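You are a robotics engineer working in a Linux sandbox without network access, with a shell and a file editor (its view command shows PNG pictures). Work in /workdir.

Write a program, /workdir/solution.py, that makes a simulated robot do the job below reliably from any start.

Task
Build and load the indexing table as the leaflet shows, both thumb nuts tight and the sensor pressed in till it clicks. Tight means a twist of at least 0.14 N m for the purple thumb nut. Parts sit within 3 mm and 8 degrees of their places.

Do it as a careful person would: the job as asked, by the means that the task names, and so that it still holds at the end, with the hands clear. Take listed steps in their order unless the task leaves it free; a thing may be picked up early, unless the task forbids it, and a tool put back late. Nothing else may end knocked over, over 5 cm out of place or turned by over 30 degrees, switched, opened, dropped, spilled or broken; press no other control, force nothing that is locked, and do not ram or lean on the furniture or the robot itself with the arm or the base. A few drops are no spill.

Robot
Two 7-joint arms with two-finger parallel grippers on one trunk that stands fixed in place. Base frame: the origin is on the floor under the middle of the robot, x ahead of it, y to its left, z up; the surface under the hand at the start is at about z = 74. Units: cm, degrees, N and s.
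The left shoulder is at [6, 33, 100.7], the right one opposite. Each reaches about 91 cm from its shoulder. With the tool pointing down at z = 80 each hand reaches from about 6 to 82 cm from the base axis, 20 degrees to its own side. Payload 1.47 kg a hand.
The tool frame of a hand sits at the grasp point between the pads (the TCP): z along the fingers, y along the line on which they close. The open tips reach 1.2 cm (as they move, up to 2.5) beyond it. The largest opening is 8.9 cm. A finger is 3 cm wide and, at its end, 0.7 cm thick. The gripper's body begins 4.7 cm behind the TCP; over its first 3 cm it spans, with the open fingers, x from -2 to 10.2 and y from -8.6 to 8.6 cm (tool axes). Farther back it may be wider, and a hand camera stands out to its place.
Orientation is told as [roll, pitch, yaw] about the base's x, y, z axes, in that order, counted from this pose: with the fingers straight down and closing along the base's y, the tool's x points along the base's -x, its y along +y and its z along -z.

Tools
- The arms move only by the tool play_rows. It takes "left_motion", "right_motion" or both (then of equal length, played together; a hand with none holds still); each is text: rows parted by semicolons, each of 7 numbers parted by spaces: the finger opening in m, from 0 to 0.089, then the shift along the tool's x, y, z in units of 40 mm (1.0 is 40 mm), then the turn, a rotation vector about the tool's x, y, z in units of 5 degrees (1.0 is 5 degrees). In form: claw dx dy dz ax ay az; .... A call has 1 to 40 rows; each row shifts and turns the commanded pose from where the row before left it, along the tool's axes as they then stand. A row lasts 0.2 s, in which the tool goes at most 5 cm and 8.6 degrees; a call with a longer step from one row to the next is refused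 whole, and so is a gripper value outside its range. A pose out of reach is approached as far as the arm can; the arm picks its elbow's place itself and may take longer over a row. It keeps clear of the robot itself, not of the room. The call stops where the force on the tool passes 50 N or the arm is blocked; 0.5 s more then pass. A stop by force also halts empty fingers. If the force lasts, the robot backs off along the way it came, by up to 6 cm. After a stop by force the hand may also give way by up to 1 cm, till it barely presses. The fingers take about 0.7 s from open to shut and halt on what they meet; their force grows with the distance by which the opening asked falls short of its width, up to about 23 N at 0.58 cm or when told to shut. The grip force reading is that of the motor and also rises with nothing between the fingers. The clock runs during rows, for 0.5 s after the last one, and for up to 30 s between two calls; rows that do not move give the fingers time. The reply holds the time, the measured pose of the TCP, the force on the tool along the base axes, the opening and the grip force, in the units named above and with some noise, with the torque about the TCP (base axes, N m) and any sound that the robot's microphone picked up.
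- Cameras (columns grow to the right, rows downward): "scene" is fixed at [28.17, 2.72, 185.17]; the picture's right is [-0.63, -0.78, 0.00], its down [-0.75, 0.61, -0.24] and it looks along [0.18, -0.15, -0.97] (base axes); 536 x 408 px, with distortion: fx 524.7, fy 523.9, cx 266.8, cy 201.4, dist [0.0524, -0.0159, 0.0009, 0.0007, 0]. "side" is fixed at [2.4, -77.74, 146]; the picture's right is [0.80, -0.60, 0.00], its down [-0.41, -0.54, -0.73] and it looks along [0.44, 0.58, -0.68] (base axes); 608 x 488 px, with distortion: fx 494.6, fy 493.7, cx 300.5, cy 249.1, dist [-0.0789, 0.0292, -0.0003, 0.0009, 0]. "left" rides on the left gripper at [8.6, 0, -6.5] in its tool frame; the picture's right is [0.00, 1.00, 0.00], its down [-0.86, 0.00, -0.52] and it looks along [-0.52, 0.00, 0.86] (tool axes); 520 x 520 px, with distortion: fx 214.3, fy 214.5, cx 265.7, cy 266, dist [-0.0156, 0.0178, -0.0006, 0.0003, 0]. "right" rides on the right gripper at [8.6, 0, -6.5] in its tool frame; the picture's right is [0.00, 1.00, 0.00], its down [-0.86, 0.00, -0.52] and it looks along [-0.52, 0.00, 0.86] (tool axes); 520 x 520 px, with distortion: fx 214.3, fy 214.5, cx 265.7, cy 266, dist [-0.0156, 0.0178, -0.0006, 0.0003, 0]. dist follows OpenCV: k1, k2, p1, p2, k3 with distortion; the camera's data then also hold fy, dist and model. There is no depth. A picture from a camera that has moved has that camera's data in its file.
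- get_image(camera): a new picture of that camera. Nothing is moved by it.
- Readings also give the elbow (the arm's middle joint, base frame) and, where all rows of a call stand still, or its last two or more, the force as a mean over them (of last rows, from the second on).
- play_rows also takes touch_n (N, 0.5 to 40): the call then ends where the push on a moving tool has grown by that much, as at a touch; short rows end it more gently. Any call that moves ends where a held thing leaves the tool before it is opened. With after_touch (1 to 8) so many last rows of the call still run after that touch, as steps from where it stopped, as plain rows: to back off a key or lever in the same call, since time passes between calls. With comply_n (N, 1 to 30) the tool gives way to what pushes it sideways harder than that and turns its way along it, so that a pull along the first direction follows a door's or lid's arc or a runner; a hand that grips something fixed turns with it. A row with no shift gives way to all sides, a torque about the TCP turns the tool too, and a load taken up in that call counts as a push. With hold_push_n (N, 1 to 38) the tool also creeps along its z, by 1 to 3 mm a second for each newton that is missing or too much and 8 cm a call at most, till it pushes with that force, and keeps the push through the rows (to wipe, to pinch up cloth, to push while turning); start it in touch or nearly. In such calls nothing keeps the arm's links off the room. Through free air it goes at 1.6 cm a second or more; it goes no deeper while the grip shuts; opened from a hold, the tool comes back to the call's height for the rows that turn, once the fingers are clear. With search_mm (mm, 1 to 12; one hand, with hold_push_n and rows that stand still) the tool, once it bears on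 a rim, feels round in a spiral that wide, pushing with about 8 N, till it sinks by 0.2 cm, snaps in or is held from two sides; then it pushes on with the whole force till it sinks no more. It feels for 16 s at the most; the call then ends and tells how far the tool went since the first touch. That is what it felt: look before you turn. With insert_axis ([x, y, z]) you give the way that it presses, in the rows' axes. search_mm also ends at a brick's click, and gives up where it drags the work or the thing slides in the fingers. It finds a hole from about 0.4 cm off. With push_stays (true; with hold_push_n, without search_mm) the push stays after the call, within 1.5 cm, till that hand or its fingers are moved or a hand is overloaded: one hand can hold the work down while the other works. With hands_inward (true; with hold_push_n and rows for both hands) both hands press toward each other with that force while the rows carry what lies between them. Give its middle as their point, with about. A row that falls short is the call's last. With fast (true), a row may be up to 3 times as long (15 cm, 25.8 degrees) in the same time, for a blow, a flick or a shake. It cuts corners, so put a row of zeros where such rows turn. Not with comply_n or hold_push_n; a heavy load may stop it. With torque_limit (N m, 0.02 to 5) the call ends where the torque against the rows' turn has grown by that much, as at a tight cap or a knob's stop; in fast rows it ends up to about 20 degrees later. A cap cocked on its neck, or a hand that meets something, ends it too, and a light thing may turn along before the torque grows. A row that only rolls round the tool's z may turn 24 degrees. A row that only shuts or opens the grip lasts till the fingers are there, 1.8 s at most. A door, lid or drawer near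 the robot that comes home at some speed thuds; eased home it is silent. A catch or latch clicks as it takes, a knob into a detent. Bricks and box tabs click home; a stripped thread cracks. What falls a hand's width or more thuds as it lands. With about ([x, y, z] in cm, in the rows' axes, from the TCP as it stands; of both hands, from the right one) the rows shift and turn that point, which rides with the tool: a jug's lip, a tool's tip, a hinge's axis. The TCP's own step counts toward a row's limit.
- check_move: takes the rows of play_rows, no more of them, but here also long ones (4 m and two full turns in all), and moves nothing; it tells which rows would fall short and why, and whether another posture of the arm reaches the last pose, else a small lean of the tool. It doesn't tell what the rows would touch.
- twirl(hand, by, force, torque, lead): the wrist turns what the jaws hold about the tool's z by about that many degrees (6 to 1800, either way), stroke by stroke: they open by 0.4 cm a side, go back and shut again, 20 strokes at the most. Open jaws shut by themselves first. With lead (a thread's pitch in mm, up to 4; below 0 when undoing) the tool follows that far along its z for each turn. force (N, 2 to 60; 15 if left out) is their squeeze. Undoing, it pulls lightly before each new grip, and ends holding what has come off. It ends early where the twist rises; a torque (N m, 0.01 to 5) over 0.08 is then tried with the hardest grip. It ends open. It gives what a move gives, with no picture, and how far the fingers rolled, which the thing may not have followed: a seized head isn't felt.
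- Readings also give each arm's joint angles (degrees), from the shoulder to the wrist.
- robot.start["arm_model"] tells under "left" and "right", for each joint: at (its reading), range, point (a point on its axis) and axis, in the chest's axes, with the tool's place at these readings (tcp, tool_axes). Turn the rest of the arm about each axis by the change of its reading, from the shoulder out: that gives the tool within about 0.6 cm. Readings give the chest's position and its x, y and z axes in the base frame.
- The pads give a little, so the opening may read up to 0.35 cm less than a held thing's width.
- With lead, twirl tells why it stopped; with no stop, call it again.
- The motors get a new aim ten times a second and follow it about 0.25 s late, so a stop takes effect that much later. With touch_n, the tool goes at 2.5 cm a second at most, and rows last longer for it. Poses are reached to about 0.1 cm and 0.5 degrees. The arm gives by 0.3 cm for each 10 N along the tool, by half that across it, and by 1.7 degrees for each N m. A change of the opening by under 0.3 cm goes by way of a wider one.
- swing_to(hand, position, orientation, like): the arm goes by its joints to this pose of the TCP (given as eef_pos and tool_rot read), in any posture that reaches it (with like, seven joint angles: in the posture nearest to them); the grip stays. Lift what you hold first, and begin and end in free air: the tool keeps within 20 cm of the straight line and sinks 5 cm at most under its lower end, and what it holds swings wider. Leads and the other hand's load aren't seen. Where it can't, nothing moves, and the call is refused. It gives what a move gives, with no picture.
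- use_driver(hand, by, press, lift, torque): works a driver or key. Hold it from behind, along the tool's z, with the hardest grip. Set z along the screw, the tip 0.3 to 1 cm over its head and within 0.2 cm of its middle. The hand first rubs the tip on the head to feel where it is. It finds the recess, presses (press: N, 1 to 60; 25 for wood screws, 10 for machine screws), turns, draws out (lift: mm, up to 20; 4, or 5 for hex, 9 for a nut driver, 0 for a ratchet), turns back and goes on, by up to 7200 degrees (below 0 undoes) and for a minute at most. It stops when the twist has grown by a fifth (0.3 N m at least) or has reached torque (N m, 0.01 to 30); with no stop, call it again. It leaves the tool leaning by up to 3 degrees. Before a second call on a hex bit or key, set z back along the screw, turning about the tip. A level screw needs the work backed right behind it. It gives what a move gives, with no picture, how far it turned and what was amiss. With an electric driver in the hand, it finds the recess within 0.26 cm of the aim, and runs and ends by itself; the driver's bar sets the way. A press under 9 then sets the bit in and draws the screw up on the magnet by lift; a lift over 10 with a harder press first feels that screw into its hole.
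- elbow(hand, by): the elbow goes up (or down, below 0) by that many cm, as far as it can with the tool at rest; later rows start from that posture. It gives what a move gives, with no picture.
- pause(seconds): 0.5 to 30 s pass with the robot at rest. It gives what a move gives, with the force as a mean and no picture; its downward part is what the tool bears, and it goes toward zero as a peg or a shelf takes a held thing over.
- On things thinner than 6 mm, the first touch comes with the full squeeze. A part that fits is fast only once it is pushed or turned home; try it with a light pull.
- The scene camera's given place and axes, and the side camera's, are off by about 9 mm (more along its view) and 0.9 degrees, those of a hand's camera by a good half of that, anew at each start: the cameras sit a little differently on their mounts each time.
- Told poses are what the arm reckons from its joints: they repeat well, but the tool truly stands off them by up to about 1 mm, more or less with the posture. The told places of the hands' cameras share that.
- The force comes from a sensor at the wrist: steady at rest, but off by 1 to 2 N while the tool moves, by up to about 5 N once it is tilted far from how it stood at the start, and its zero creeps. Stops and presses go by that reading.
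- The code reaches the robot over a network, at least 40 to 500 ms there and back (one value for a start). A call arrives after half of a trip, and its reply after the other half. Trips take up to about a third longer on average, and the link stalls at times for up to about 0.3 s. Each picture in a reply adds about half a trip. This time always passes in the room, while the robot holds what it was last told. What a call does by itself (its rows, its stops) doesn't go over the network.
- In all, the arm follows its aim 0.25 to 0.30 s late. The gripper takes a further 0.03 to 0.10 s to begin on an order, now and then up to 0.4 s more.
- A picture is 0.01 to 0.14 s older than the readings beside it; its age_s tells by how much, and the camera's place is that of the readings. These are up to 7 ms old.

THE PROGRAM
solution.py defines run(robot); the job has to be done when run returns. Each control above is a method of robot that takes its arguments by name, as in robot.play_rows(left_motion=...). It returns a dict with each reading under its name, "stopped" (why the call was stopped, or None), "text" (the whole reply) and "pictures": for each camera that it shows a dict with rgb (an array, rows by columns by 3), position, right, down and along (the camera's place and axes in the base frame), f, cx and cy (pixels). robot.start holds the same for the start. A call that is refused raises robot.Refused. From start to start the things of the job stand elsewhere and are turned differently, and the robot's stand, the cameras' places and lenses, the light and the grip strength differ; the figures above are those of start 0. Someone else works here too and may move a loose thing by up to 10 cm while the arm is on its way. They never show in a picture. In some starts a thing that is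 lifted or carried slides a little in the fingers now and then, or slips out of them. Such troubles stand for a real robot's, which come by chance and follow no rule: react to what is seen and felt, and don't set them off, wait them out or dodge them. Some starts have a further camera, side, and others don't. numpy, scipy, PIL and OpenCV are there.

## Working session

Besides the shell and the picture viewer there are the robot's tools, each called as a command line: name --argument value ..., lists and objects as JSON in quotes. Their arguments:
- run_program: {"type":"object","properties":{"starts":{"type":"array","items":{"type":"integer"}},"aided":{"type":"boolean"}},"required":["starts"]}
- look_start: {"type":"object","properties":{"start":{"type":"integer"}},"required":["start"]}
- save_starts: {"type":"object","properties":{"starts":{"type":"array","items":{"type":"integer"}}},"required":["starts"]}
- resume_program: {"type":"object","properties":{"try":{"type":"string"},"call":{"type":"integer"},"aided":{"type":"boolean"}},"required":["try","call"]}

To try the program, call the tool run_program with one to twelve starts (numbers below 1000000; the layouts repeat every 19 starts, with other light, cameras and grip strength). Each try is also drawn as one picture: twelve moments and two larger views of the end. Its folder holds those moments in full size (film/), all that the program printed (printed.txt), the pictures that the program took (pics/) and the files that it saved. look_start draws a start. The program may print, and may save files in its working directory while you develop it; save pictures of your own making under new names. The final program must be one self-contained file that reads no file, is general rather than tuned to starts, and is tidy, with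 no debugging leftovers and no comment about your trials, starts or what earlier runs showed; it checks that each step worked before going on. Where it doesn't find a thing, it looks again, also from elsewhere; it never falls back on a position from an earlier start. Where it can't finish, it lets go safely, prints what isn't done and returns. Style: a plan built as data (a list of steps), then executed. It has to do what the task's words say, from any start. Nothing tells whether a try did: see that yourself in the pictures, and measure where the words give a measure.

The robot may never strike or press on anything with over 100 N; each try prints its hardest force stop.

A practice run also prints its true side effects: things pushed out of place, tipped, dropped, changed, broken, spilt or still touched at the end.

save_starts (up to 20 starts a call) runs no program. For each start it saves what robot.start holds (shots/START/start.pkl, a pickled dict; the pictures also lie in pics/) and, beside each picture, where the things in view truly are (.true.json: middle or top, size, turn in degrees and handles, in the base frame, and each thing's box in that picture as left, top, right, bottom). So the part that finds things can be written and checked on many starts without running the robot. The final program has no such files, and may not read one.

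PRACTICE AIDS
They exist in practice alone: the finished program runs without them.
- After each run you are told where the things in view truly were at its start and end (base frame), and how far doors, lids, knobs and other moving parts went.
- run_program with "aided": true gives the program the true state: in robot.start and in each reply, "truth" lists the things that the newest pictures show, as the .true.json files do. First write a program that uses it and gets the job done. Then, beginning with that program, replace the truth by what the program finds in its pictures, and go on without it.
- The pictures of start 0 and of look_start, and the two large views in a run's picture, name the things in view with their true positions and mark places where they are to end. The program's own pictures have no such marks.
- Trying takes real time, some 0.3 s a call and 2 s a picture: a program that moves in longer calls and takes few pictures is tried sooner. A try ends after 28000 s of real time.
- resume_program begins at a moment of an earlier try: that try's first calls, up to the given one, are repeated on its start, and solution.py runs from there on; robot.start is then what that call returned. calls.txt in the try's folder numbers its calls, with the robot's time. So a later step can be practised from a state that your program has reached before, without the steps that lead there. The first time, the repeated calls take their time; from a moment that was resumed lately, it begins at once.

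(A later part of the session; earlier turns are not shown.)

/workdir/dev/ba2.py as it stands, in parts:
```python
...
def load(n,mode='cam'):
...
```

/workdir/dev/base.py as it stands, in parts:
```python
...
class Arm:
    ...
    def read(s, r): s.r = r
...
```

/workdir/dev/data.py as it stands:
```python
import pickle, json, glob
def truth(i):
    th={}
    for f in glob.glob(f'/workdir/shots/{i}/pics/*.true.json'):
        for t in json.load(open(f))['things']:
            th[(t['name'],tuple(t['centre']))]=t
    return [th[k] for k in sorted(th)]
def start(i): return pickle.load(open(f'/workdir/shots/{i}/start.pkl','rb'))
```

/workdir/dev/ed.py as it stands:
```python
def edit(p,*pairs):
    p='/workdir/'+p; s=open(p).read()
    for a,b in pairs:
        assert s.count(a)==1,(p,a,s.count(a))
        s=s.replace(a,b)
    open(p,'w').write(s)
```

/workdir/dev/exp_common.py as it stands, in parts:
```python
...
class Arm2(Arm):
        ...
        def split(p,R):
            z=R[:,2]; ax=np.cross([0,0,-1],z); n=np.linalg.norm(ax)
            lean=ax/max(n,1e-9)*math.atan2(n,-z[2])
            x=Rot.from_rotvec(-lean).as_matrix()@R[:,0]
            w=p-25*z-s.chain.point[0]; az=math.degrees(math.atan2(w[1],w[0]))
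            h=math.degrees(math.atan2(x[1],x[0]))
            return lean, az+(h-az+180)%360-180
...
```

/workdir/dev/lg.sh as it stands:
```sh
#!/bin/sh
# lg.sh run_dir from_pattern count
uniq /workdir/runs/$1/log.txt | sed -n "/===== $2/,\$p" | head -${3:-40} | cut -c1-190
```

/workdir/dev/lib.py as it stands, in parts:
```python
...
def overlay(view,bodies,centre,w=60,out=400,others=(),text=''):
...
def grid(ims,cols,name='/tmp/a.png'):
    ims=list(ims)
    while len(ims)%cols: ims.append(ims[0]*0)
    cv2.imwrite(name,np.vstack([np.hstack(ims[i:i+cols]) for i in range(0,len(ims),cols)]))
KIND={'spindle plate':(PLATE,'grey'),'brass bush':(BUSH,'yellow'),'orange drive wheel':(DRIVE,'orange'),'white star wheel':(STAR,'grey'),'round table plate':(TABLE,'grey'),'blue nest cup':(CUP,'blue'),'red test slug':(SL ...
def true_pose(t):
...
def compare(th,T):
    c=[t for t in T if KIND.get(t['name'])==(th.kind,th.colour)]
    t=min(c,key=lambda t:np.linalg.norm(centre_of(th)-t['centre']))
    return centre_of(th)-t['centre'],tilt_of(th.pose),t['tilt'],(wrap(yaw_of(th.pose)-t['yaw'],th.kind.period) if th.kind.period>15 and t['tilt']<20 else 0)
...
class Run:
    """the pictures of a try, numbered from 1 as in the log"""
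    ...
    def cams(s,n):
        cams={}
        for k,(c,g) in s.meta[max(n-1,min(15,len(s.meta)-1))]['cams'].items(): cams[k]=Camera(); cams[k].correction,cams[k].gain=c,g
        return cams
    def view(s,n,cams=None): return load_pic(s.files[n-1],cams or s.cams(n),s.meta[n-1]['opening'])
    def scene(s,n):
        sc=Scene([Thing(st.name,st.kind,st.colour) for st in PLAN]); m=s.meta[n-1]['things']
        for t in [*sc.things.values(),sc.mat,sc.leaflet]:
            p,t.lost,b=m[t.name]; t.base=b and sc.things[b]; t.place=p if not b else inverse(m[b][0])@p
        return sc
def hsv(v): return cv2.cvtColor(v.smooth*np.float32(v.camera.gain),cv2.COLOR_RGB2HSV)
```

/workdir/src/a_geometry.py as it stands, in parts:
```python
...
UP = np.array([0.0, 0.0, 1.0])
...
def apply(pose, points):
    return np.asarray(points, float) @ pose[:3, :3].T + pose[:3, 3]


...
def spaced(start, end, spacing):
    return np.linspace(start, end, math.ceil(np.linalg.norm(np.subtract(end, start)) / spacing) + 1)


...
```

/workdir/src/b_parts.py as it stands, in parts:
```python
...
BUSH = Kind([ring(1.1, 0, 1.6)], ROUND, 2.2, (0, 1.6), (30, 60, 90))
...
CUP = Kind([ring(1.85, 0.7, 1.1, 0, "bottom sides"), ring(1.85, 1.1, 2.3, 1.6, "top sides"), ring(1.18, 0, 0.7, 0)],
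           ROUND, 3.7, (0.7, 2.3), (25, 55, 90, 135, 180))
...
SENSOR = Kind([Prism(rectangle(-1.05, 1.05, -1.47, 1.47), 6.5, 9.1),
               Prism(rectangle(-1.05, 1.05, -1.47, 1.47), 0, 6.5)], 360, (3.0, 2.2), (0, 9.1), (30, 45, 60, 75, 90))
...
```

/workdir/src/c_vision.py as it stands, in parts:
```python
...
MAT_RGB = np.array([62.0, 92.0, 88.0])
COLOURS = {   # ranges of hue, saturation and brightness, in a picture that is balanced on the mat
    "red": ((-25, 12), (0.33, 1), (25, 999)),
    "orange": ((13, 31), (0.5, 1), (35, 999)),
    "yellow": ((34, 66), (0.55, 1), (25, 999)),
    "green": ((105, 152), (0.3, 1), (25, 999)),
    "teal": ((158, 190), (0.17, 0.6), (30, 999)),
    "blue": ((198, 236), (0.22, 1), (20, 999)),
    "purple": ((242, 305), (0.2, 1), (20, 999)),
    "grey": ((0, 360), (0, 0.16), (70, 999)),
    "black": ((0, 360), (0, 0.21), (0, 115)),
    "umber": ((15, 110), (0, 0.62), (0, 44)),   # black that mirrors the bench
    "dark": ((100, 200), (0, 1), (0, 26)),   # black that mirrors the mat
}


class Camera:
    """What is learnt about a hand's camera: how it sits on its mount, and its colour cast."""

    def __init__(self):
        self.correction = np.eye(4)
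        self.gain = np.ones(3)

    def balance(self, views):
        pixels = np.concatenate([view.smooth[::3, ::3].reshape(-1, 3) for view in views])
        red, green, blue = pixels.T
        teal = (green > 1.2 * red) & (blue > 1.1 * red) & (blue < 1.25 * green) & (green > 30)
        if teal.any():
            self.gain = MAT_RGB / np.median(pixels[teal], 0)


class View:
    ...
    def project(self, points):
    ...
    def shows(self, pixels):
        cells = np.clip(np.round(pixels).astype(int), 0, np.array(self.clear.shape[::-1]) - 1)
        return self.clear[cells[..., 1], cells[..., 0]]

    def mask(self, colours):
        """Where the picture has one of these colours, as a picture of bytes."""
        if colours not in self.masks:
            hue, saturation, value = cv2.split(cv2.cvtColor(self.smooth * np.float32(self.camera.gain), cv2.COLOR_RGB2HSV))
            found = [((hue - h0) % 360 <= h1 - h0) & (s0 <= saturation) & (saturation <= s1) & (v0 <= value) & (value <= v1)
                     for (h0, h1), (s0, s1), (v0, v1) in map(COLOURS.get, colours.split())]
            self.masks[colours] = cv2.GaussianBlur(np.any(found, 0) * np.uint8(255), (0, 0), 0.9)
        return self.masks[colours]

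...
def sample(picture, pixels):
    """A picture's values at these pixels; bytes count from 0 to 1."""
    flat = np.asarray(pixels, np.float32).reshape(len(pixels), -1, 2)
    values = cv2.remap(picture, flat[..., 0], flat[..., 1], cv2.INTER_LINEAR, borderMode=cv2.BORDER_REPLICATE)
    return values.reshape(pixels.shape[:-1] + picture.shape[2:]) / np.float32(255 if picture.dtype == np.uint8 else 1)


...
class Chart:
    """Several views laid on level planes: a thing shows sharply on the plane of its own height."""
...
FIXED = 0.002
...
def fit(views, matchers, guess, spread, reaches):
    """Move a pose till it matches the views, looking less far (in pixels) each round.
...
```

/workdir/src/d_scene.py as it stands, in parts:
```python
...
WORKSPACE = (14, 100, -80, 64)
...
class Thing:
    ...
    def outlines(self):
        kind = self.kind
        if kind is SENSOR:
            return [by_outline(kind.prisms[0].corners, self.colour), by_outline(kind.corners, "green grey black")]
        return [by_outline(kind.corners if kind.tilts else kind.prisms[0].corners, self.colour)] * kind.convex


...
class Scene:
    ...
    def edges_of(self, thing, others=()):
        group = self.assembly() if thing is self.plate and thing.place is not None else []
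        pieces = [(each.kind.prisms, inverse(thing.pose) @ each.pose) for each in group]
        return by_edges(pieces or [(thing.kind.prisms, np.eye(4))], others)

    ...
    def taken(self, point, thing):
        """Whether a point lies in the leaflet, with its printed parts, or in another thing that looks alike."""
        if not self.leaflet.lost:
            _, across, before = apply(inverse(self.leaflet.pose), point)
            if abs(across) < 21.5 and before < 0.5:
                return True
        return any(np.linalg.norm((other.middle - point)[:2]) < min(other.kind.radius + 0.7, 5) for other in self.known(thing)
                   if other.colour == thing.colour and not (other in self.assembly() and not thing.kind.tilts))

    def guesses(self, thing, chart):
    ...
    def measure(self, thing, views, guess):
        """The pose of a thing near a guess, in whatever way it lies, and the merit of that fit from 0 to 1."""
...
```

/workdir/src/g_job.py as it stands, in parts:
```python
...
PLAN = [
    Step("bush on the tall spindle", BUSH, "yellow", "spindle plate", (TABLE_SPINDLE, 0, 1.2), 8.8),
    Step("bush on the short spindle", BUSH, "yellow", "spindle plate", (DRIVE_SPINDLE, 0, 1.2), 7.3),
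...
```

```bash
cd /workdir; grep Mem /tmp/top.txt | awk '{print $3}' | sort -n | tail -1; grep bush runs/017_start29/log.txt | grep -v move | head -12 | cut -c1-150; echo; grep -A1 bush runs/017_start30/log.txt | head -24| cut -c1-150; echo; grep bush runs/017_start20/log.txt | cut -c1-150; cd dev; python - <<'E'
from lib import *
ims=[]
for run,ns,name in (('017_start29',(24,25,26,27),'bush on the short spindle'),('017_start30',(15,16,17,18),'bush on the tall spindle')):
    r=Run(run); sc=r.scene(ns[-1]); t=sc.things[name]
    for n in ns: ims.append(overlay(r.view(n),[t.body],t.middle,70,300,text=str(n)))
grid(ims,4)
E
```

```text
2302
[87 p14] find bush on the tall spindle [0.51, 0.6, 0.59] [41.95 17.25 76.  ] 0.0 153.26 1.54
[87 p14] find bush on the short spindle [0.51, 0.59, 0.37] [45.19 62.73 74.8 ] 0.0 -98.66 1.3
[87 p14] ===== bush on the tall spindle 137
[124 p17] find bush on the tall spindle [0.62, 0.69] [37.42  7.05 76.  ] 0.0 -42.78 0.69
[136 p20] find bush on the tall spindle [0.67] [37.49  7.08 76.  ] 0.0 -24.94 0.43
[180 p25] ===== bush on the short spindle 226
[194 p28] find bush on the short spindle [0.5, 0.35, 0.44, 0.5] [45.36 62.53 75.25] 88.69 77.3 1.27
[216 p29] TROUBLE the fingers met something at the bush on the short spindle [ 103.3  -85.8 -111.1   51.3  -28.1  115.1 -125.8]
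[245 p32] find bush on the short spindle [0.48, 0.35, 0.51, 0.42] [42.46 63.18 74.92] 91.29 79.68 1.84
[270 p33] TROUBLE the fingers met something at the bush on the short spindle [ -41.8   69.9  -25.2   52.5   43.   121.7 -164. ]
[289 p36] find bush on the short spindle [np.float64(0.47), 0.45, 0.36, 0.27] [42.44 63.06 74.89] 98.8 75.9 1.59
[330 p40] find bush on the short spindle [0.41, 0.41, 0.41, 0.28] NO 1.17

[85 p14] find bush on the tall spindle [0.4, 0.61, 0.67] [35.72 60.04 75.65] 60.17 93.32 1.85
[85 p14] find bush on the short spindle [0.4, 0.61] [41.83 17.57 76.  ] 0.0 -136.66 1.88
[85 p14] cams 0.8 [ 0.25 -0.08 -0.01] [-0.36 -0.34  0.29] [ 0.34 -0.46 -0.41] [-0.47  0.79  0.17] 
[85 p14] ===== bush on the tall spindle 135
[126 p17] find bush on the tall spindle [0.43, 0.43, 0.42, 0.47] [29.95 64.32 86.26] 89.25 76.11 1.95
[139 p20] find bush on the tall spindle [0.24, 0.46, 0.42, 0.34] [35.01 61.03 75.52] 91.0 80.7 2.07
[139 p20] move bush on the tall spindle left RELAY 10.22 pitch 60 leans 31 30 gaps 0.9 0.9 lift 0.19 held [-0.69 -0.    2.4 ] 3.0
[153 p21] last look [ 0.09 -0.13  0.  ] 0.22 1.0
[153 p21] TROUBLE the bush on the tall spindle has moved [-24.1  26.3 -31.  113.   26.3  75.7  11. ]
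[167 p24] find bush on the tall spindle [0.45, 0.45, 0.38, 0.34] [35.09 60.91 74.96] 93.65 78.44 1.39
[167 p24] move bush on the tall spindle left RELAY 12.98 pitch 90 leans 4 60 gaps 0.9 0.9 lift 0.25 held [-1.3 -0.   2. ] 1.83
[180 p25] last look [ 0.05  0.08 -0.  ] 0.24 1.0
[180 p25] TROUBLE the bush on the tall spindle has moved [-16.5   6.9 -28.3 138.3   8.   39.   27. ]
[198 p28] find bush on the tall spindle [0.45, 0.44, 0.49, 0.2] [32.17 61.81 74.98] 82.99 78.21 1.66
[198 p28] move bush on the tall spindle left RELAY 12.06 pitch 60 leans 23 30 gaps 0.9 0.9 lift 0.31 held [-0.19 -0.    2.55] 2.59
[214 p29] last look [ 0.06 -0.17  0.  ] 0.25 1.0
[214 p29] TROUBLE the bush on the tall spindle has moved [  1.   27.1 -57.6 122.6  32.5  69.7   0.8]
[237 p32] find bush on the tall spindle [0.45, 0.47, 0.45, 0.29] [35.17 60.97 75.07] 88.56 77.84 1.84
[237 p32] move bush on the tall spindle left RELAY 13.49 pitch 60 leans 29 30 gaps 0.9 0.9 lift 0.31 held [-0.19 -0.    2.55] 3.48
[250 p33] last look [ 0.04  0.28 -0.  ] 0.29 1.0
[250 p33] TROUBLE the bush on the tall spindle has moved [-22.5  24.3 -30.8 115.3  24.4  72.8  10.5]
[269 p36] find bush on the tall spindle [0.47, 0.46, np.float64(0.45), 0.42] [35.22 60.92 74.94] 89.49 78.4 1.65
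[269 p36] move bush on the tall spindle left RELAY 14.16 pitch 90 leans 1 60 gaps 0.9 0.9 lift 0.32 held [-1.3  -0.    1.85] 3.37
[285 p37] last look [-0.06  0.11 -0.  ] 0.24 1.0

[87 p14] find bush on the tall spindle [0.62] [ 25.84 -16.71  76.  ] 0.0 42.04 0.54
[87 p14] find bush on the short spindle [0.72] [53.86  0.99 76.  ] 0.0 47.78 0.71
[87 p14] ===== bush on the tall spindle 125
[121 p17] find bush on the tall spindle [0.65] [ 25.9  -16.71  76.  ] 0.0 -133.24 0.41
[121 p17] move bush on the tall spindle left final 2.44 pitch 0 leans 0 0 gaps 0.9 0.9 lift 1.9 held [ 0.  -0.   2.8] 1.39
[165 p21] ===== bush on the short spindle 192
[181 p24] find bush on the short spindle [0.74] [53.79  0.98 76.  ] 0.0 129.49 0.47
[181 p24] move bush on the short spindle left final 1.06 pitch 0 leans 0 0 gaps 0.9 0.9 lift 0.4 held [-0.  -0.   2.8] 0.44
[194 p25] TROUBLE the bush on the short spindle has moved [   1.    36.5   38.9  100.4  -27.9   53.1 -103.7]
[206 p28] find bush on the short spindle [0.06, 0.58] [50.99  6.96 76.  ] 0.0 89.82 1.37
[219 p31] find bush on the short spindle [0.65] [50.97  6.94 76.  ] 0.0 137.68 0.49
[219 p31] move bush on the short spindle left final 1.06 pitch 0 leans 0 0 gaps 0.9 0.9 lift 0.4 held [ 0.  -0.   2.8] 0.43
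```

View /tmp/a.png

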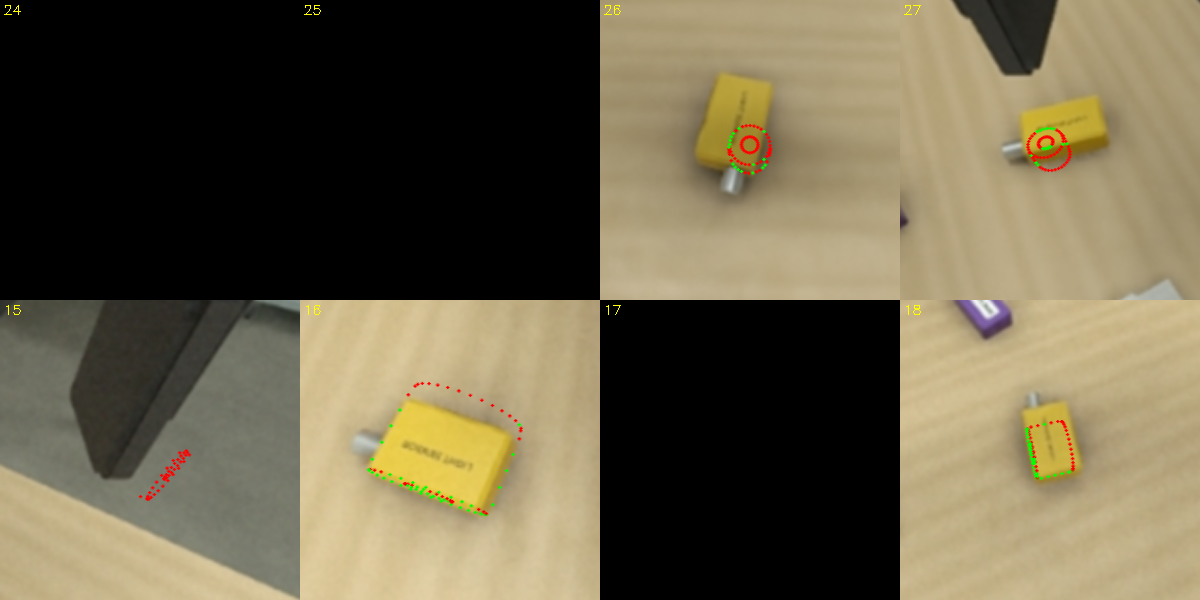

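```bash
cd /workdir/dev; cat >> lib.py <<'E'
def triples(r):
    """(first picture number, step name, thing with its final measured pose) for each look_around before a take"""
    for i,m in enumerate(r.meta):
        if m['tag']=='take' and r.meta[i-1]['tag']=='look_at' and i+1<len(r.meta) and r.meta[i+1]['tag']=='take':
            yield i-2,m['step'],r.scene(i+1)
def maskim(v,col,c,w,out):
    keep=v.smooth; m=v.mask(col)>127; e=m^(cv2.erode(m.astype('u1'),np.ones((2,2)))>0)
    v.smooth=keep.copy(); v.smooth[e]=(255,0,255); im=overlay(v,[],c,w,out); v.smooth=keep; return im
RUNS=lambda pat='*': [f.split('/')[-2] for f in sorted(glob.glob(f'/workdir/runs/{pat}/pics.pkl'))]
E
python - <<'E'
from lib import *
ims=[];H=[];B=[]
for name in RUNS():
    r=Run(name)
    for n,step,sc in triples(r):
        t=sc.things[step]
        if t.kind is BUSH:
            for k in (n,n+1):
                v=r.view(k); ims.append(maskim(v,'yellow',t.middle,24,130))
                m=np.zeros((520,520),'u1'); cv2.fillConvexPoly(m,cv2.convexHull(np.round(v.project(apply(t.pose,BUSH.corners))).astype('i4')),1)
                H.append(hsv(v)[cv2.erode(m,np.ones((4,4)))>0]); B.append(hsv(v)[(cv2.dilate(m,np.ones((15,15)))>0)&(cv2.dilate(m,np.ones((4,4)))==0)])
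grid(ims,10)
for X in (H,B):
    X=np.concatenate(X); h,_,_=np.histogram2d(X[:,1],X[:,0],[np.arange(0,1.01,.1),[0,30,35,40,45,50,55,60,66,75,90,105,120,140,160,200]]); print((h/len(X)*1000).round().astype(int))
E
```

```text
[[  0   0   0   0   0   0   0   0   0   0   0   0   0   0   0]
 [  0   0   0   0   0   0   0   4   0   0   0   0   0   0   0]
 [  0   0   0   0   0   0   1   3   3   0   0   0   0   0   0]
 [  0   0   0   0   1   1   1   6   4   1   3   2   1   0   0]
 [  0   1   0   5   3   4   4   3   7   7   8   0   0   0   0]
 [  0   0   1  16  32  15   3   2   5  19   2   0   0   0   0]
 [  0   0   8 292  75  10   4   4  12  19   0   0   0   0   0]
 [  0   0  20 223  11   7   5   5  10   9   1   0   0   0   0]
 [  0   0  17  24   9   3   3   4   5   2   0   0   0   0   0]
 [  1   2   9  11   7   6   3   2   1   0   0   0   0   0   0]]
[[  0   0   0   0   0   0   0   1   1  17  16  13  19   8   4]
 [  0   0   0   0   0   0   2   2   2   2   2   1   2   5   3]
 [  0   0   0   4   4   3   2   1   1   0   0   0   0   6  59]
 [  0   0  60 137   1   0   0   0   0   0   0   0   0   3 597]
 [  0   0  11   8   0   0   0   0   0   0   0   0   0   0   0]
 [  0   0   0   0   0   0   0   0   0   0   0   0   0   0   0]
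 [  0   0   0   0   0   0   0   0   0   0   0   0   0   0   0]
 [  0   0   0   0   0   0   0   0   0   0   0   0   0   0   0]
 [  0   0   0   0   0   0   0   0   0   0   0   0   0   0   0]
 [  0   0   0   0   0   0   0   0   0   0   0   0   0   0   0]]
```

View /tmp/a.png

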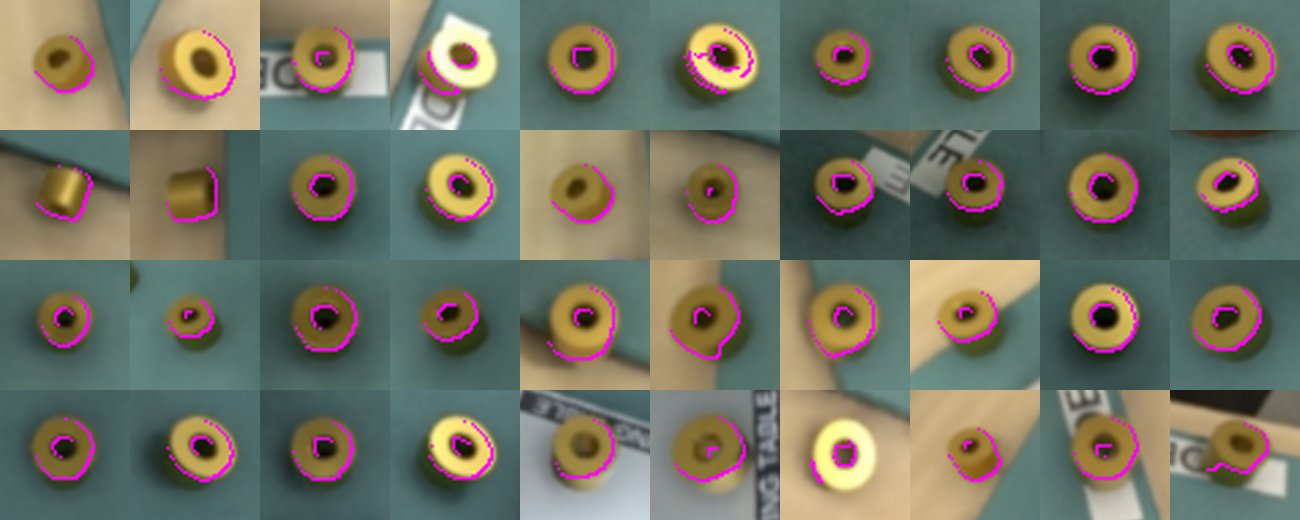

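```bash
cd /workdir/dev; python - <<'E'
from ed import edit
s=open('/workdir/src/c_vision.py').read()
a=s.index("COLOURS = {"); b=s.index("class Camera")
s=s[:a]+'''COLOURS = {   # ranges of hue, saturation and brightness, in a picture that is balanced on the mat
    "red": [(-25, 12, 0.33, 1, 25, 999)],
    "orange": [(13, 31, 0.5, 1, 35, 999)],
    "yellow": [(34, 66, 0.55, 1, 25, 999)],
    "green": [(105, 152, 0.3, 1, 25, 999)],
    "teal": [(158, 190, 0.17, 0.6, 30, 999)],
    "blue": [(198, 236, 0.22, 1, 20, 999)],
    "purple": [(242, 305, 0.2, 1, 20, 999)],
    "grey": [(0, 360, 0, 0.16, 70, 999)],
    # shiny things also mirror the mat, the bench and the lamps
    "brass": [(34, 66, 0.55, 1, 25, 999), (50, 122, 0.4, 1, 0, 999), (50, 70, 0.2, 1, 200, 999)],
    "black": [(0, 360, 0, 0.21, 0, 115), (100, 200, 0, 1, 0, 26), (15, 110, 0, 0.62, 0, 44)],
}


'''+s[b:]
open('/workdir/src/c_vision.py','w').write(s)
edit('src/c_vision.py',("for (h0, h1), (s0, s1), (v0, v1) in map(COLOURS.get, colours.split())]","for name in colours.split() for h0, h1, s0, s1, v0, v1 in COLOURS[name]]"))
edit('src/d_scene.py',("if other.colour == thing.colour and","if COLOURS[other.colour][0] == COLOURS[thing.colour][0] and"))
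s=open('/workdir/src/g_job.py').read().replace('BUSH, "yellow"','BUSH, "brass"').replace("black umber dark","black"); open('/workdir/src/g_job.py','w').write(s)
E
sed -i "s/black umber dark/black/; s/(BUSH,'yellow')/(BUSH,'brass')/" lib.py
cat > b1.py <<'E'
from lib import *
import data
def parts(sc,t,views,pose):
    mid=apply(pose,t.kind.middle*UP)
    views=sorted([v for v in views if v.shows(v.project(mid))],key=lambda v:np.linalg.norm(v.eye-mid))[:4]
    e=fit(views,[sc.edges_of(t)],pose,[FIXED]*6,(2,))[1]; o=fit(views,t.outlines(),pose,[FIXED]*6,(3,))[1]
    o2=fit(views,t.outlines(),pose,[FIXED]*6,(2,))[1]
    sp=[];fi=[]
    for v in views:
        px=cv2.convexHull(np.float32(v.project(apply(pose,t.kind.prisms[0].corners if t.kind is SENSOR else t.kind.corners))))[:,0]
        px=np.concatenate([spaced(a,b,1.0)[:-1] for a,b in zip(px,np.roll(px,-1,0))]); c=px.mean(0)
        sp.append(sample(v.mask(t.colour),c+(px-c)*1.35).mean()); fi.append(sample(v.mask(t.colour),c+(px-c)*.7).mean())
    return [e,o,o2,np.mean(sp),np.mean(fi),len(views),np.mean([np.linalg.norm(v.eye-mid) for v in views])] if views else [0]*7
rows=[]
for name in RUNS()[int(sys.argv[1])::2]:
    r=Run(name); T=data.truth(int(name.split('start')[1])%19); cams=r.cams(16)
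    sets=[('survey',range(1,15),None,None)]+[('near',range(n,n+3),sc.things[st],sc.things[st].middle) for n,st,sc in triples(r) if sc.things[st].kind.tilts]
    if name in('017_start29','017_start30'):
        for i,m in enumerate(r.meta):
            if m['tag']=='take' and i>26: t=r.scene(i+1).things[m['step']]; sets.append(('near',range(i-2,i+1),t,t.middle))
    for tag,ns,only,mid in sets:
        sc=r.scene(15)
        for t in sc.things.values():
            if t.kind.tilts: t.lost=True
        V=[r.view(n,cams) for n in ns]; ch=Chart(V,WORKSPACE if mid is None else np.repeat(mid[:2],2)+19*np.array([-1,1,-1,1]))
        for t in {(t.kind,t.colour):t for t in sc.things.values() if t.kind.tilts and (only is None or (only.kind,only.colour)==(t.kind,t.colour) or {only.colour,t.colour}=={'brass','yellow'})}.values():
            for k,g in enumerate(islice(sc.guesses(t,ch),(7 if t.kind is CUP else 5) if mid is None else 3)):
                t.place,m=sc.measure(t,V,g); d=np.linalg.norm(compare(t,T)[0])
                if only and only.colour==t.colour and mid[1]<50: d=min(d,np.linalg.norm(t.middle-mid))
                if not sc.taken(t.middle,t): rows.append((name,tag,ns[0],t.colour,k,d,t.middle,m,*parts(sc,t,V,t.pose)))
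pickle.dump(rows,open(f'/tmp/rows{sys.argv[1]}.pkl','wb'))
E
time (python b1.py 0 & python b1.py 1; wait)
```

```text
real	4m14.111s
user	8m0.525s
sys	0m4.063s
```

```bash
cd /workdir/dev; cat > b2.py <<'E'
from lib import *
R=pickle.load(open('/tmp/rows0.pkl','rb'))+pickle.load(open('/tmp/rows1.pkl','rb'))
def f(r): m,e,o,o2,sp,fi=r[7:13]; return m
def g(r): m,e,o,o2,sp,fi=r[7:13]; return m-sp*.7-max(.7-fi,0)*.5
for tag in('survey','near'):
  for c in 'brass yellow purple blue red black green'.split():
    T=[r for r in R if r[1]==tag and r[3]==c and r[5]<.6]; F=[r for r in R if r[1]==tag and r[3]==c and r[5]>2.5 and r[7]>.3]
    q=lambda X,k,p:np.percentile([k(r) for r in X],p) if X else ''
    print(tag,c,len(T),len(F),'| m',q(T,f,[0,50]),q(F,f,[100]),'| g',q(T,g,[0,10,50]),q(F,g,[90,100]),'| e',q(T,lambda r:r[8],[0,50]),q(F,lambda r:r[8],[100]),'| sp',q(T,lambda r:r[11],[100]),q(F,lambda r:r[11],[0,50]),'fi',q(T,lambda r:r[12],[0]),'rank',max([r[4] for r in T],default=0))
for r in R:
    if r[5]>2.5 and g(r)>.45 or r[5]<.6 and g(r)<.56: print(r[:5],round(r[5],1),r[6],np.array(r[7:]),round(g(r),2))
E
python b2.py
```

```text
survey brass 22 22 | m [0.72 0.77] [0.69] | g [0.63 0.7  0.76] [0.35 0.51] | e [0.67 0.86] [0.66] | sp [0.16] [0.07 0.35] fi [0.85] rank 4
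survey yellow 13 16 | m [0.65 0.77] [0.61] | g [0.63 0.63 0.74] [0.45 0.52] | e [0.7  0.75] [0.64] | sp [0.14] [0.   0.12] fi [0.83] rank 4
survey purple 24 13 | m [0.55 0.69] [0.43] | g [0.54 0.58 0.67] [0.2  0.21] | e [0.53 0.76] [0.57] | sp [0.08] [0.07 0.11] fi [0.71] rank 4
survey blue 67 0 | m [0.58 0.77]  | g [0.52 0.69 0.76]  | e [0.48 0.69]  | sp [0.12]  fi [0.79] rank 6
survey red 21 2 | m [0.72 0.83] [0.35] | g [0.72 0.73 0.83] [0.1 0.1] | e [0.81 0.84] [0.44] | sp [0.] [0.02 0.03] fi [0.84] rank 4
survey black 10 20 | m [0.56 0.65] [0.57] | g [0.35 0.48 0.62] [0.3  0.43] | e [0.68 0.78] [0.57] | sp [0.29] [0.01 0.17] fi [0.81] rank 1
survey green 28 2 | m [0.17 0.67] [0.33] | g [-0.26  0.58  0.63] [0.23 0.23] | e [0.24 0.75] [0.37] | sp [0.23] [0.01 0.03] fi [0.15] rank 4
near brass 35 84 | m [0.58 0.8 ] [0.64] | g [0.58 0.72 0.8 ] [0.29 0.64] | e [0.47 0.86] [0.78] | sp [0.] [0.   0.44] fi [0.74] rank 2
near yellow 19 46 | m [0.74 0.81] [0.44] | g [0.74 0.75 0.81] [0.2  0.28] | e [0.77 0.83] [0.47] | sp [0.] [0.   0.29] fi [1.] rank 2
near purple 29 7 | m [0.54 0.68] [0.7] | g [0.53 0.62 0.68] [0.67 0.7 ] | e [0.5  0.74] [0.77] | sp [0.05] [0. 0.] fi [0.81] rank 2
near blue 55 10 | m [0.67 0.79] [0.79] | g [0.67 0.73 0.79] [0.77 0.79] | e [0.62 0.72] [0.79] | sp [0.05] [0. 0.] fi [0.9] rank 2
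near red 21 0 | m [0.76 0.82]  | g [0.76 0.76 0.82]  | e [0.76 0.82]  | sp [0.]  fi [0.99] rank 2
near black 8 5 | m [0.55 0.65] [0.39] | g [0.54 0.56 0.63] [0.24 0.26] | e [0.73 0.77] [0.43] | sp [0.1] [0.12 0.26] fi [0.81] rank 0
near green 10 0 | m [0.63 0.69]  | g [0.63 0.65 0.69]  | e [0.66 0.75]  | sp [0.]  fi [0.83] rank 1
('015_start26', 'near', 27, 'brass', 1) 19.5 [52.25 -4.05 77.2 ] [ 0.57  0.74  0.35  0.15  0.    0.66  3.   33.1 ] 0.56
('015_start26', 'near', 27, 'brass', 2) 19.5 [52.25 -4.05 77.2 ] [ 0.57  0.74  0.35  0.15  0.    0.66  3.   33.1 ] 0.55
('015_start26', 'near', 74, 'purple', 1) 18.1 [52.19 -4.02 85.01] [ 0.66  0.77  0.66  0.5   0.    1.    1.   18.72] 0.66
('017_start22', 'survey', 1, 'brass', 3) 41.9 [55.66 60.74 75.4 ] [ 0.64  0.6   0.7   0.58  0.26  0.8   2.   76.99] 0.46
('017_start22', 'survey', 1, 'black', 0) 0.0 [ 44.8  -15.57  76.4 ] [ 0.65  0.68  0.62  0.48  0.22  0.99  4.   27.5 ] 0.5
('017_start22', 'survey', 1, 'yellow', 4) 72.1 [54.94 61.71 75.2 ] [ 0.56  0.55  0.6   0.5   0.12  0.73  2.   77.95] 0.48
('017_start22', 'near', 29, 'brass', 1) 20.6 [62.38 -4.   77.2 ] [ 0.64  0.74  0.48  0.26  0.    0.8   3.   31.87] 0.64
('017_start22', 'near', 98, 'blue', 1) 19.7 [62.22  0.18 82.29] [ 0.55  0.58  0.49  0.35  0.    0.68  2.   31.76] 0.54
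('017_start22', 'near', 98, 'blue', 2) 19.6 [62.25  0.04 82.41] [ 0.52  0.55  0.48  0.37  0.    0.67  2.   31.58] 0.5
('017_start22', 'near', 103, 'blue', 1) 19.7 [62.18  0.13 82.36] [ 0.61  0.67  0.56  0.42  0.    0.8   3.   24.97] 0.61
('017_start22', 'near', 103, 'blue', 2) 19.7 [62.2   0.09 82.41] [ 0.59  0.62  0.56  0.42  0.    0.8   3.   24.91] 0.59
('017_start29', 'survey', 1, 'purple', 1) 0.1 [65.84  0.68 75.31] [ 0.55  0.54  0.56  0.42  0.02  0.96  4.   27.1 ] 0.54
('017_start31', 'near', 22, 'brass', 1) 10.4 [47.2  -9.01 77.2 ] [ 0.58  0.7   0.38  0.19  0.    0.81  3.   24.06] 0.58
('017_start31', 'near', 27, 'brass', 1) 6.3 [47.25 -9.02 77.2 ] [ 0.51  0.62  0.33  0.2   0.    0.76  3.   21.74] 0.51
('017_start31', 'near', 73, 'purple', 0) 18.6 [47.32 -9.16 84.96] [ 0.7   0.76  0.64  0.48  0.    0.99  3.   26.42] 0.7
('017_start31', 'near', 78, 'purple', 0) 0.0 [31.85  3.26 76.27] [ 0.54  0.5   0.54  0.41  0.    0.85  3.   21.32] 0.53
('017_start31', 'near', 83, 'purple', 1) 18.7 [47.5  -9.13 84.86] [ 0.52  0.45  0.55  0.43  0.    0.98  2.   20.73] 0.52
('017_start31', 'near', 83, 'purple', 2) 18.2 [49.55 -9.96 84.13] [ 0.57  0.59  0.55  0.44  0.1   0.67  2.   22.86] 0.48
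('017_start31', 'near', 136, 'blue', 1) 6.0 [43.1  -9.28 82.41] [ 0.72  0.73  0.72  0.59  0.    0.92  3.   21.83] 0.72
('017_start31', 'near', 136, 'blue', 2) 6.0 [51.46 -8.71 82.41] [ 0.79  0.76  0.83  0.71  0.    1.    3.   21.07] 0.79
('015_start24', 'near', 27, 'brass', 1) 16.5 [49.24 -2.58 77.2 ] [ 0.62  0.78  0.4   0.17  0.    0.84  3.   26.5 ] 0.62
('017_start20', 'near', 68, 'purple', 1) 16.1 [42.55 -8.15 84.96] [ 0.56  0.7   0.45  0.32  0.04  1.    2.   14.3 ] 0.53
('017_start25', 'survey', 1, 'purple', 1) 0.2 [ 56.03 -17.37  75.34] [ 0.55  0.53  0.57  0.44  0.    0.94  4.   25.7 ] 0.55
('017_start25', 'survey', 1, 'blue', 2) 0.1 [ 26.36 -20.44  76.1 ] [ 0.58  0.51  0.64  0.55  0.08  0.79  4.   26.04] 0.52
('017_start25', 'survey', 1, 'black', 1) 0.1 [ 23.22 -40.9   76.4 ] [ 0.56  0.73  0.39  0.23  0.29  0.91  4.   41.98] 0.35
('017_start25', 'survey', 1, 'yellow', 4) 47.9 [34.96 51.08 75.26] [ 0.61  0.64  0.65  0.56  0.14  0.84  3.   84.35] 0.52
('017_start25', 'near', 22, 'brass', 1) 14.8 [ 42.45 -13.76  77.2 ] [ 0.53  0.71  0.27  0.11  0.    0.78  3.   22.64] 0.53
('017_start25', 'near', 67, 'purple', 0) 14.1 [ 42.45 -13.73  84.91] [ 0.63  0.69  0.56  0.42  0.    0.98  3.   21.09] 0.63
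('017_start25', 'near', 67, 'purple', 1) 0.1 [ 56.02 -17.32  75.32] [ 0.54  0.58  0.51  0.39  0.    0.82  3.   26.54] 0.54
('017_start25', 'near', 109, 'blue', 1) 15.0 [ 38.29 -13.94  82.51] [ 0.75  0.7   0.79  0.68  0.04  1.    3.   17.79] 0.72
('017_start25', 'near', 109, 'blue', 2) 20.4 [42.4  -9.54 82.39] [ 0.54  0.54  0.53  0.39  0.07  0.88  3.   20.62] 0.49
('017_start30', 'survey', 1, 'brass', 3) 42.9 [35.75 59.96 75.6 ] [ 0.69  0.66  0.74  0.68  0.26  0.87  3.   88.74] 0.51
('017_start38', 'survey', 1, 'green', 2) 0.6 [ 67.95 -36.77  80.  ] [ 0.17  0.24  0.1   0.07  0.23  0.15  4.   40.14] -0.26
('017_start38', 'near', 22, 'brass', 1) 15.5 [52.22 -9.07 77.2 ] [ 0.56  0.65  0.36  0.19  0.    0.83  2.   22.59] 0.56
('017_start38', 'near', 110, 'blue', 2) 19.6 [56.58 -8.96 82.47] [ 0.77  0.79  0.8   0.63  0.    1.    1.   17.1 ] 0.77
('017_start38', 'near', 125, 'black', 0) 0.0 [ 34.6  -54.99  75.53] [ 0.55  0.73  0.37  0.19  0.02  0.87  3.   21.11] 0.54
```

```bash
cd /workdir; dev/lg.sh 017_start31 "nut on the tall" 52 | cut -c1-150; echo ...; dev/lg.sh 017_start31 "cup by the drive" 22| cut -c1-150; echo ...; dev/lg.sh 017_start38 "cup by the sensor" 40 | egrep -v "plate|wheel" | cut -c1-150
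```

```text
[510 p61] ===== nut on the tall spindle 583
[522 p64] find nut on the tall spindle [0.69] [32.82 -1.86 75.95] 0.0 55.63 0.36
[522 p64] move nut on the tall spindle right final 0.89 pitch 0 leans 0 0 gaps 0.9 0.9 lift -0.0 held [ 0.   -0.    2.74] 0.33
[531 p65] last look [-0.04 -0.07  0.  ] 0.72 1.0
[538 p66] gripped 2.44 [-0.07  0.06  0.01] [-0.08  0.04 -0.  ] 0.61
[549 p67] load [0.   0.   0.04] [ 0.01  0.01 -0.  ] 0.72
[549 p67] plate [0.01 0.05 0.  ] -90.01 0.69
[549 p67]   drive wheel -0.37 0.81
[549 p67]   table plate 1.09 0.7
[551 p67]  miss [0.   0.   0.06] [ 0.32  0.21 -0.39]
[551 p67]  at [-0.02 -0.01  2.26] 0.85 
[554 p67]  at [-0.11 -0.02  0.9 ] 0.85 d): the force on the tool changed by as much as was 
[561 p67]  at [-0.1  -0.01  0.85] 0.85 ): it sank and bears again, or is held from two side
[588 p67] twirl 360.0 None [-0.14 -0.02  0.79] 122.1 
[590 p68] seated [ 0.01 -0.01  0.86] [0.3  0.17 0.02] 0.71
[640 p68] twirl 720.0 None [-0.07  0.03  0.12] 122.4 
[643 p69] seated [ 0.01 -0.02  0.61] [0.09 0.01 0.07] 0.67
[692 p69] twirl 720.0 None [-0.07  0.04  0.02] 122.8 
[695 p70] seated [ 0.03 -0.01  0.37] [-0.19  0.07  0.13] 0.67
[730 p70] twirl 338.0 the twist at the wrist rose to the torque asked for [-0.02 -0.01  0.2 ] 63.1 
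[733 p71] seated [-0.02  0.    0.22] [-0.07 -0.15  0.03] 0.68
[736 p71] twist stopped in row 5 (right hand): the torque grew by the amount asked; the commanded pose is now the measured one 
[739 p72] seated [0.03 0.08 0.3 ] [-0.36  0.09  0.  ] 0.67
[739 p72] ===== nut on the short spindle 940
[751 p75] find nut on the short spindle [0.59, 0.57, 0.0, 0.47] [60.96  1.01 75.26] 90.56 0.76 0.87
[751 p75] move nut on the short spindle right RELAY 14.57 pitch 105 leans 14 15 gaps 0.9 0.9 lift -0.0 held [ 1.22 -0.    1.64] 1.86
[762 p76] last look [0.28 0.03 0.  ] 0.65 1.0
[769 p77] gripped 2.4 [-0.01  0.   -0.06] [-0.01  0.04  0.  ] 0.33
[810 p80] find nut on the short spindle [0.54, 0.54, 0.0] [31.85  3.25 76.27] 77.84 2.65 0.65
[810 p80] move nut on the short spindle right RELAY 9.5 pitch 60 leans 18 30 gaps 0.9 0.9 lift 0.03 held [-0.65 -0.    2.51] 1.1
[825 p81] last look [-0.25 -0.03  0.  ] 0.5 0.86
[832 p82] gripped 2.44 [0.01 0.   0.07] [-0.32 -0.02  0.1 ] 0.43
[870 p85] find nut on the short spindle [0.69] [32.43  4.6  75.95] 0.0 94.95 0.44
[870 p85] move nut on the short spindle right final 0.89 pitch 0 leans 0 0 gaps 0.9 0.9 lift -0.0 held [ 0.   -0.    2.74] 0.17
[882 p86] last look [ 0.03 -0.08  0.  ] 0.69 1.0
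[888 p87] gripped 2.4 [0.01 0.02 0.01] [-0.12  0.02 -0.  ] 0.63
[897 p88] load [-0.01  0.    0.01] [-0.06 -0.03  0.  ] 0.65
[897 p88] plate [-0.03  0.02  0.  ] -89.91 0.59
[897 p88]   drive wheel -0.48 0.7
[897 p88]   table plate 1.04 0.54
[898 p88]  miss [-0.03  0.04 -0.01] [-0.12 -0.22 -0.09]
[898 p88]  at [-0.04 -0.02  2.2 ] 0.85 
[902 p88]  at [0.09 0.03 0.87] 0.85 d): the force on the tool changed by as much as was 
[913 p88]  at [0.04 0.   0.79] 0.85 ): it sank and bears again, or is held from two side
[932 p88] twirl 360.0 None [-0.18  0.08  0.66] 124.0 
[935 p89] seated [-0.01 -0.02  0.85] [ 0.11  0.32 -0.05] 0.69
[984 p89] twirl 720.0 None [-0.1   0.07  0.13] 124.8 
[986 p90] seated [ 0.04 -0.05  0.62] [ 0.24  0.47 -0.11] 0.69
[1035 p90] twirl 720.0 None [-0.14  0.1  -0.05] 124.6 
[1037 p91] seated [ 0.03 -0.05  0.34] [ 0.11  0.25 -0.18] 0.67
[1073 p91] twirl 338.0 the twist at the wrist rose to the torque asked for [-0.1  -0.01  0.26] 87.1 
[1076 p92] seated [0.02 0.01 0.23] [-0.02 -0.13  0.18] 0.71
...
[1240 p119] ===== cup by the drive wheel 1401
[1252 p122] find cup by the drive wheel [0.81] [ 37.74 -36.32  76.1 ] 0.0 -109.56 0.47
[1252 p122] move cup by the drive wheel right final 1.49 pitch 0 leans 0 0 gaps 0.9 0.9 lift -0.0 held [-0.   -0.    3.42] 1.32
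[1262 p123] last look [-0.03  0.03  0.  ] 0.75 1.0
[1269 p124] gripped 3.64 [-0.05 -0.03  0.04] [-0.02 -0.    0.  ] 0.68
[1282 p125] load [-0.   -0.01 -0.01] [ 0.1  -0.02  0.  ] 0.75
[1282 p125] plate [ 0.01  0.13 -0.  ] -89.81 0.51
[1282 p125]   drive wheel -0.77 0.0
[1282 p125]   table plate 0.52 0.52
[1284 p125]  miss [0.01 0.   0.01] [ 0.01 -0.12  0.29]
[1284 p125]  at [-0.    0.02  1.71] 0 
[1287 p125]  at [-0.03  0.08  0.71] 0 d): the force on the tool changed by as much as was 
[1287 p126] load [-0.   -0.   -0.02] [ 0.13 -0.03 -0.  ] 0.64
[1287 p126]  at [-0.03  0.08  0.7 ] 0 d): the force on the tool changed by as much as was 
[1294 p126]  at [ 0.12 -0.3  -0.17] 0 ): it sank and bears again, or is held from two side
[1294 p127] plate [-0.01  0.01  0.  ] -90.05 0.34
[1314 p130] find spindle plate [0.66] [ 47.26 -11.46  75.8 ] 0.0 -90.16 1.14
[1314 p130] TROUBLE the spindle plate has moved [  6.5  12.5   7.3  93.4  -1.7  74.5 133.5]
[1323 p131] load [-0.    0.    0.12] [-0.07 -0.   -0.  ] 0.62
[1323 p131] plate [0.02 0.02 0.  ] -89.84 0.54
[1323 p131]   drive wheel -0.5 0.88
[1323 p131]   table plate -2.35 0.82
...
[888 p73] ===== cup by the sensor 1191
[903 p76] find cup by the sensor [0.82] [ 65.63 -30.04  75.36] 32.99 0.85 0.52
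[903 p76] move cup by the sensor right RELAY 7.99 pitch 30 leans 3 15 gaps 0.6 0.9 lift -0.0 held [-0.25 -0.    3.37] 2.52
[915 p77] last look [ 0.   -0.03  0.  ] 0.76 1.0
[920 p77] TROUBLE the fingers met something at the cup by the sensor [ 0.2 39.1  3.4 91.9 -3.  52.1  4. ]
[932 p80] find cup by the sensor [0.82] [ 65.65 -30.04  75.39] 33.3 -0.84 0.55
[932 p80] move cup by the sensor right final 6.64 pitch 15 leans 19 15 gaps 0.6 0.9 lift -0.0 held [ 0.39 -0.    3.82] 2.09
[943 p81] last look [-0.01  0.04 -0.  ] 0.68 1.0
[949 p82] gripped 3.69 [ 0.05 -0.01  0.02] [ 0.01  0.03 -0.  ] 0.5
[959 p83] load [-0.01 -0.    0.05] [ 0.02 -0.   -0.  ] 0.57
[961 p83]  miss [-0.01  0.04  0.03] [0.1  0.03 0.11]
[961 p83]  at [-0.04 -0.01  1.72] 0.03 
[964 p83]  at [-0.05 -0.04  0.07] 0.03 d): the force on the tool changed by as much as was 
[968 p85] seated [0.08 0.   0.04] [-0.29  0.2  -0.3 ] 0.72
[968 p85] ===== cup at the back 1250
[980 p88] find cup at the back [0.8] [ 38.18 -15.81  76.1 ] 0.0 1.46 0.49
[980 p88] move cup at the back right final 0.83 pitch 0 leans 0 0 gaps 0.9 0.9 lift -0.0 held [ 0.   -0.    3.42] 0.69
[990 p89] last look [-0.04 -0.03  0.  ] 0.67 0.79
[997 p89] TROUBLE the fingers did not close on the cup at the back [ 11.1   1.4  16.8 150.5  -0.1  28.4  26.1]
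[1010 p92] find cup at the back [0.0, 0.85] [38.97 -9.65 76.19] 0.58 19.27 0.9
[1021 p95] find cup at the back [0.82] [38.96 -9.6  76.1 ] 0.0 11.96 0.51
[1021 p95] move cup at the back right final 0.83 pitch 0 leans 0 0 gaps 0.9 0.9 lift -0.0 held [ 0.   -0.    3.42] 0.56
[1029 p96] last look [-0.03 -0.08  0.  ] 0.68 0.8
[1036 p97] gripped 3.63 [-0.03 -0.03  0.01] [-0.01 -0.02  0.  ] 0.61
[1044 p98] load [-0.   -0.   -0.02] [-0.03 -0.12  0.  ] 0.58
[1045 p98]  miss [ 0.01  0.06 -0.11] [-0.03 -0.12 -0.24]
[1045 p98]  at [-0.05  0.02  1.59] 0 
[1049 p98]  at [-0.09  0.02 -0.03] 0 
```

```bash
cd /workdir; dev/lg.sh 017_start25 "nut on the short" 8 | cut -c1-150; cd dev; python - <<'E'
from lib import *
ims=[]
for run,ns,name in (('017_start31',(76,77),'nut on the short spindle'),('017_start31',(81,82),'nut on the short spindle'),('017_start31',(73,74,75,76),'nut on the short spindle'),('017_start31',(78,79,80,81),'nut on the short spindle'),('017_start25',(67,68,70,71),'nut on the short spindle')):
    r=Run(run); sc=r.scene(ns[-1]); t=sc.things[name]
    for n in ns:
        v=r.view(n); ims.append(overlay(v,[t.body] if len(ns)>2 and n==ns[-1] else [],t.middle,500/np.linalg.norm(v.eye-t.middle),280,text=str(n)))
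grid(ims,4)
E
```

```text
[685 p66] ===== nut on the short spindle 868
[696 p69] find nut on the short spindle [0.57, 0.54, 0.33, 0.32] [ 56.1  -17.35  75.23] 82.82 -15.73 1.15
[696 p69] move nut on the short spindle right RELAY 14.36 pitch 90 leans 7 60 gaps 0.6 0.9 lift -0.0 held [-1.75 -0.    1.69] 1.21
[709 p70] last look [-0.17  0.06  0.  ] 0.49 0.6
[715 p71] gripped 2.4 [0.01 0.16 0.06] [ 0.05 -0.01  0.01] 0.36
[754 p74] find nut on the short spindle [0.69] [35.95 11.34 75.95] 0.0 153.6 0.27
[754 p74] move nut on the short spindle right final 0.89 pitch 0 leans 0 0 gaps 0.9 0.9 lift -0.0 held [ 0.   -0.    2.74] 0.15
[764 p75] last look [ 0.1 -0.   0. ] 0.65 1.0
```

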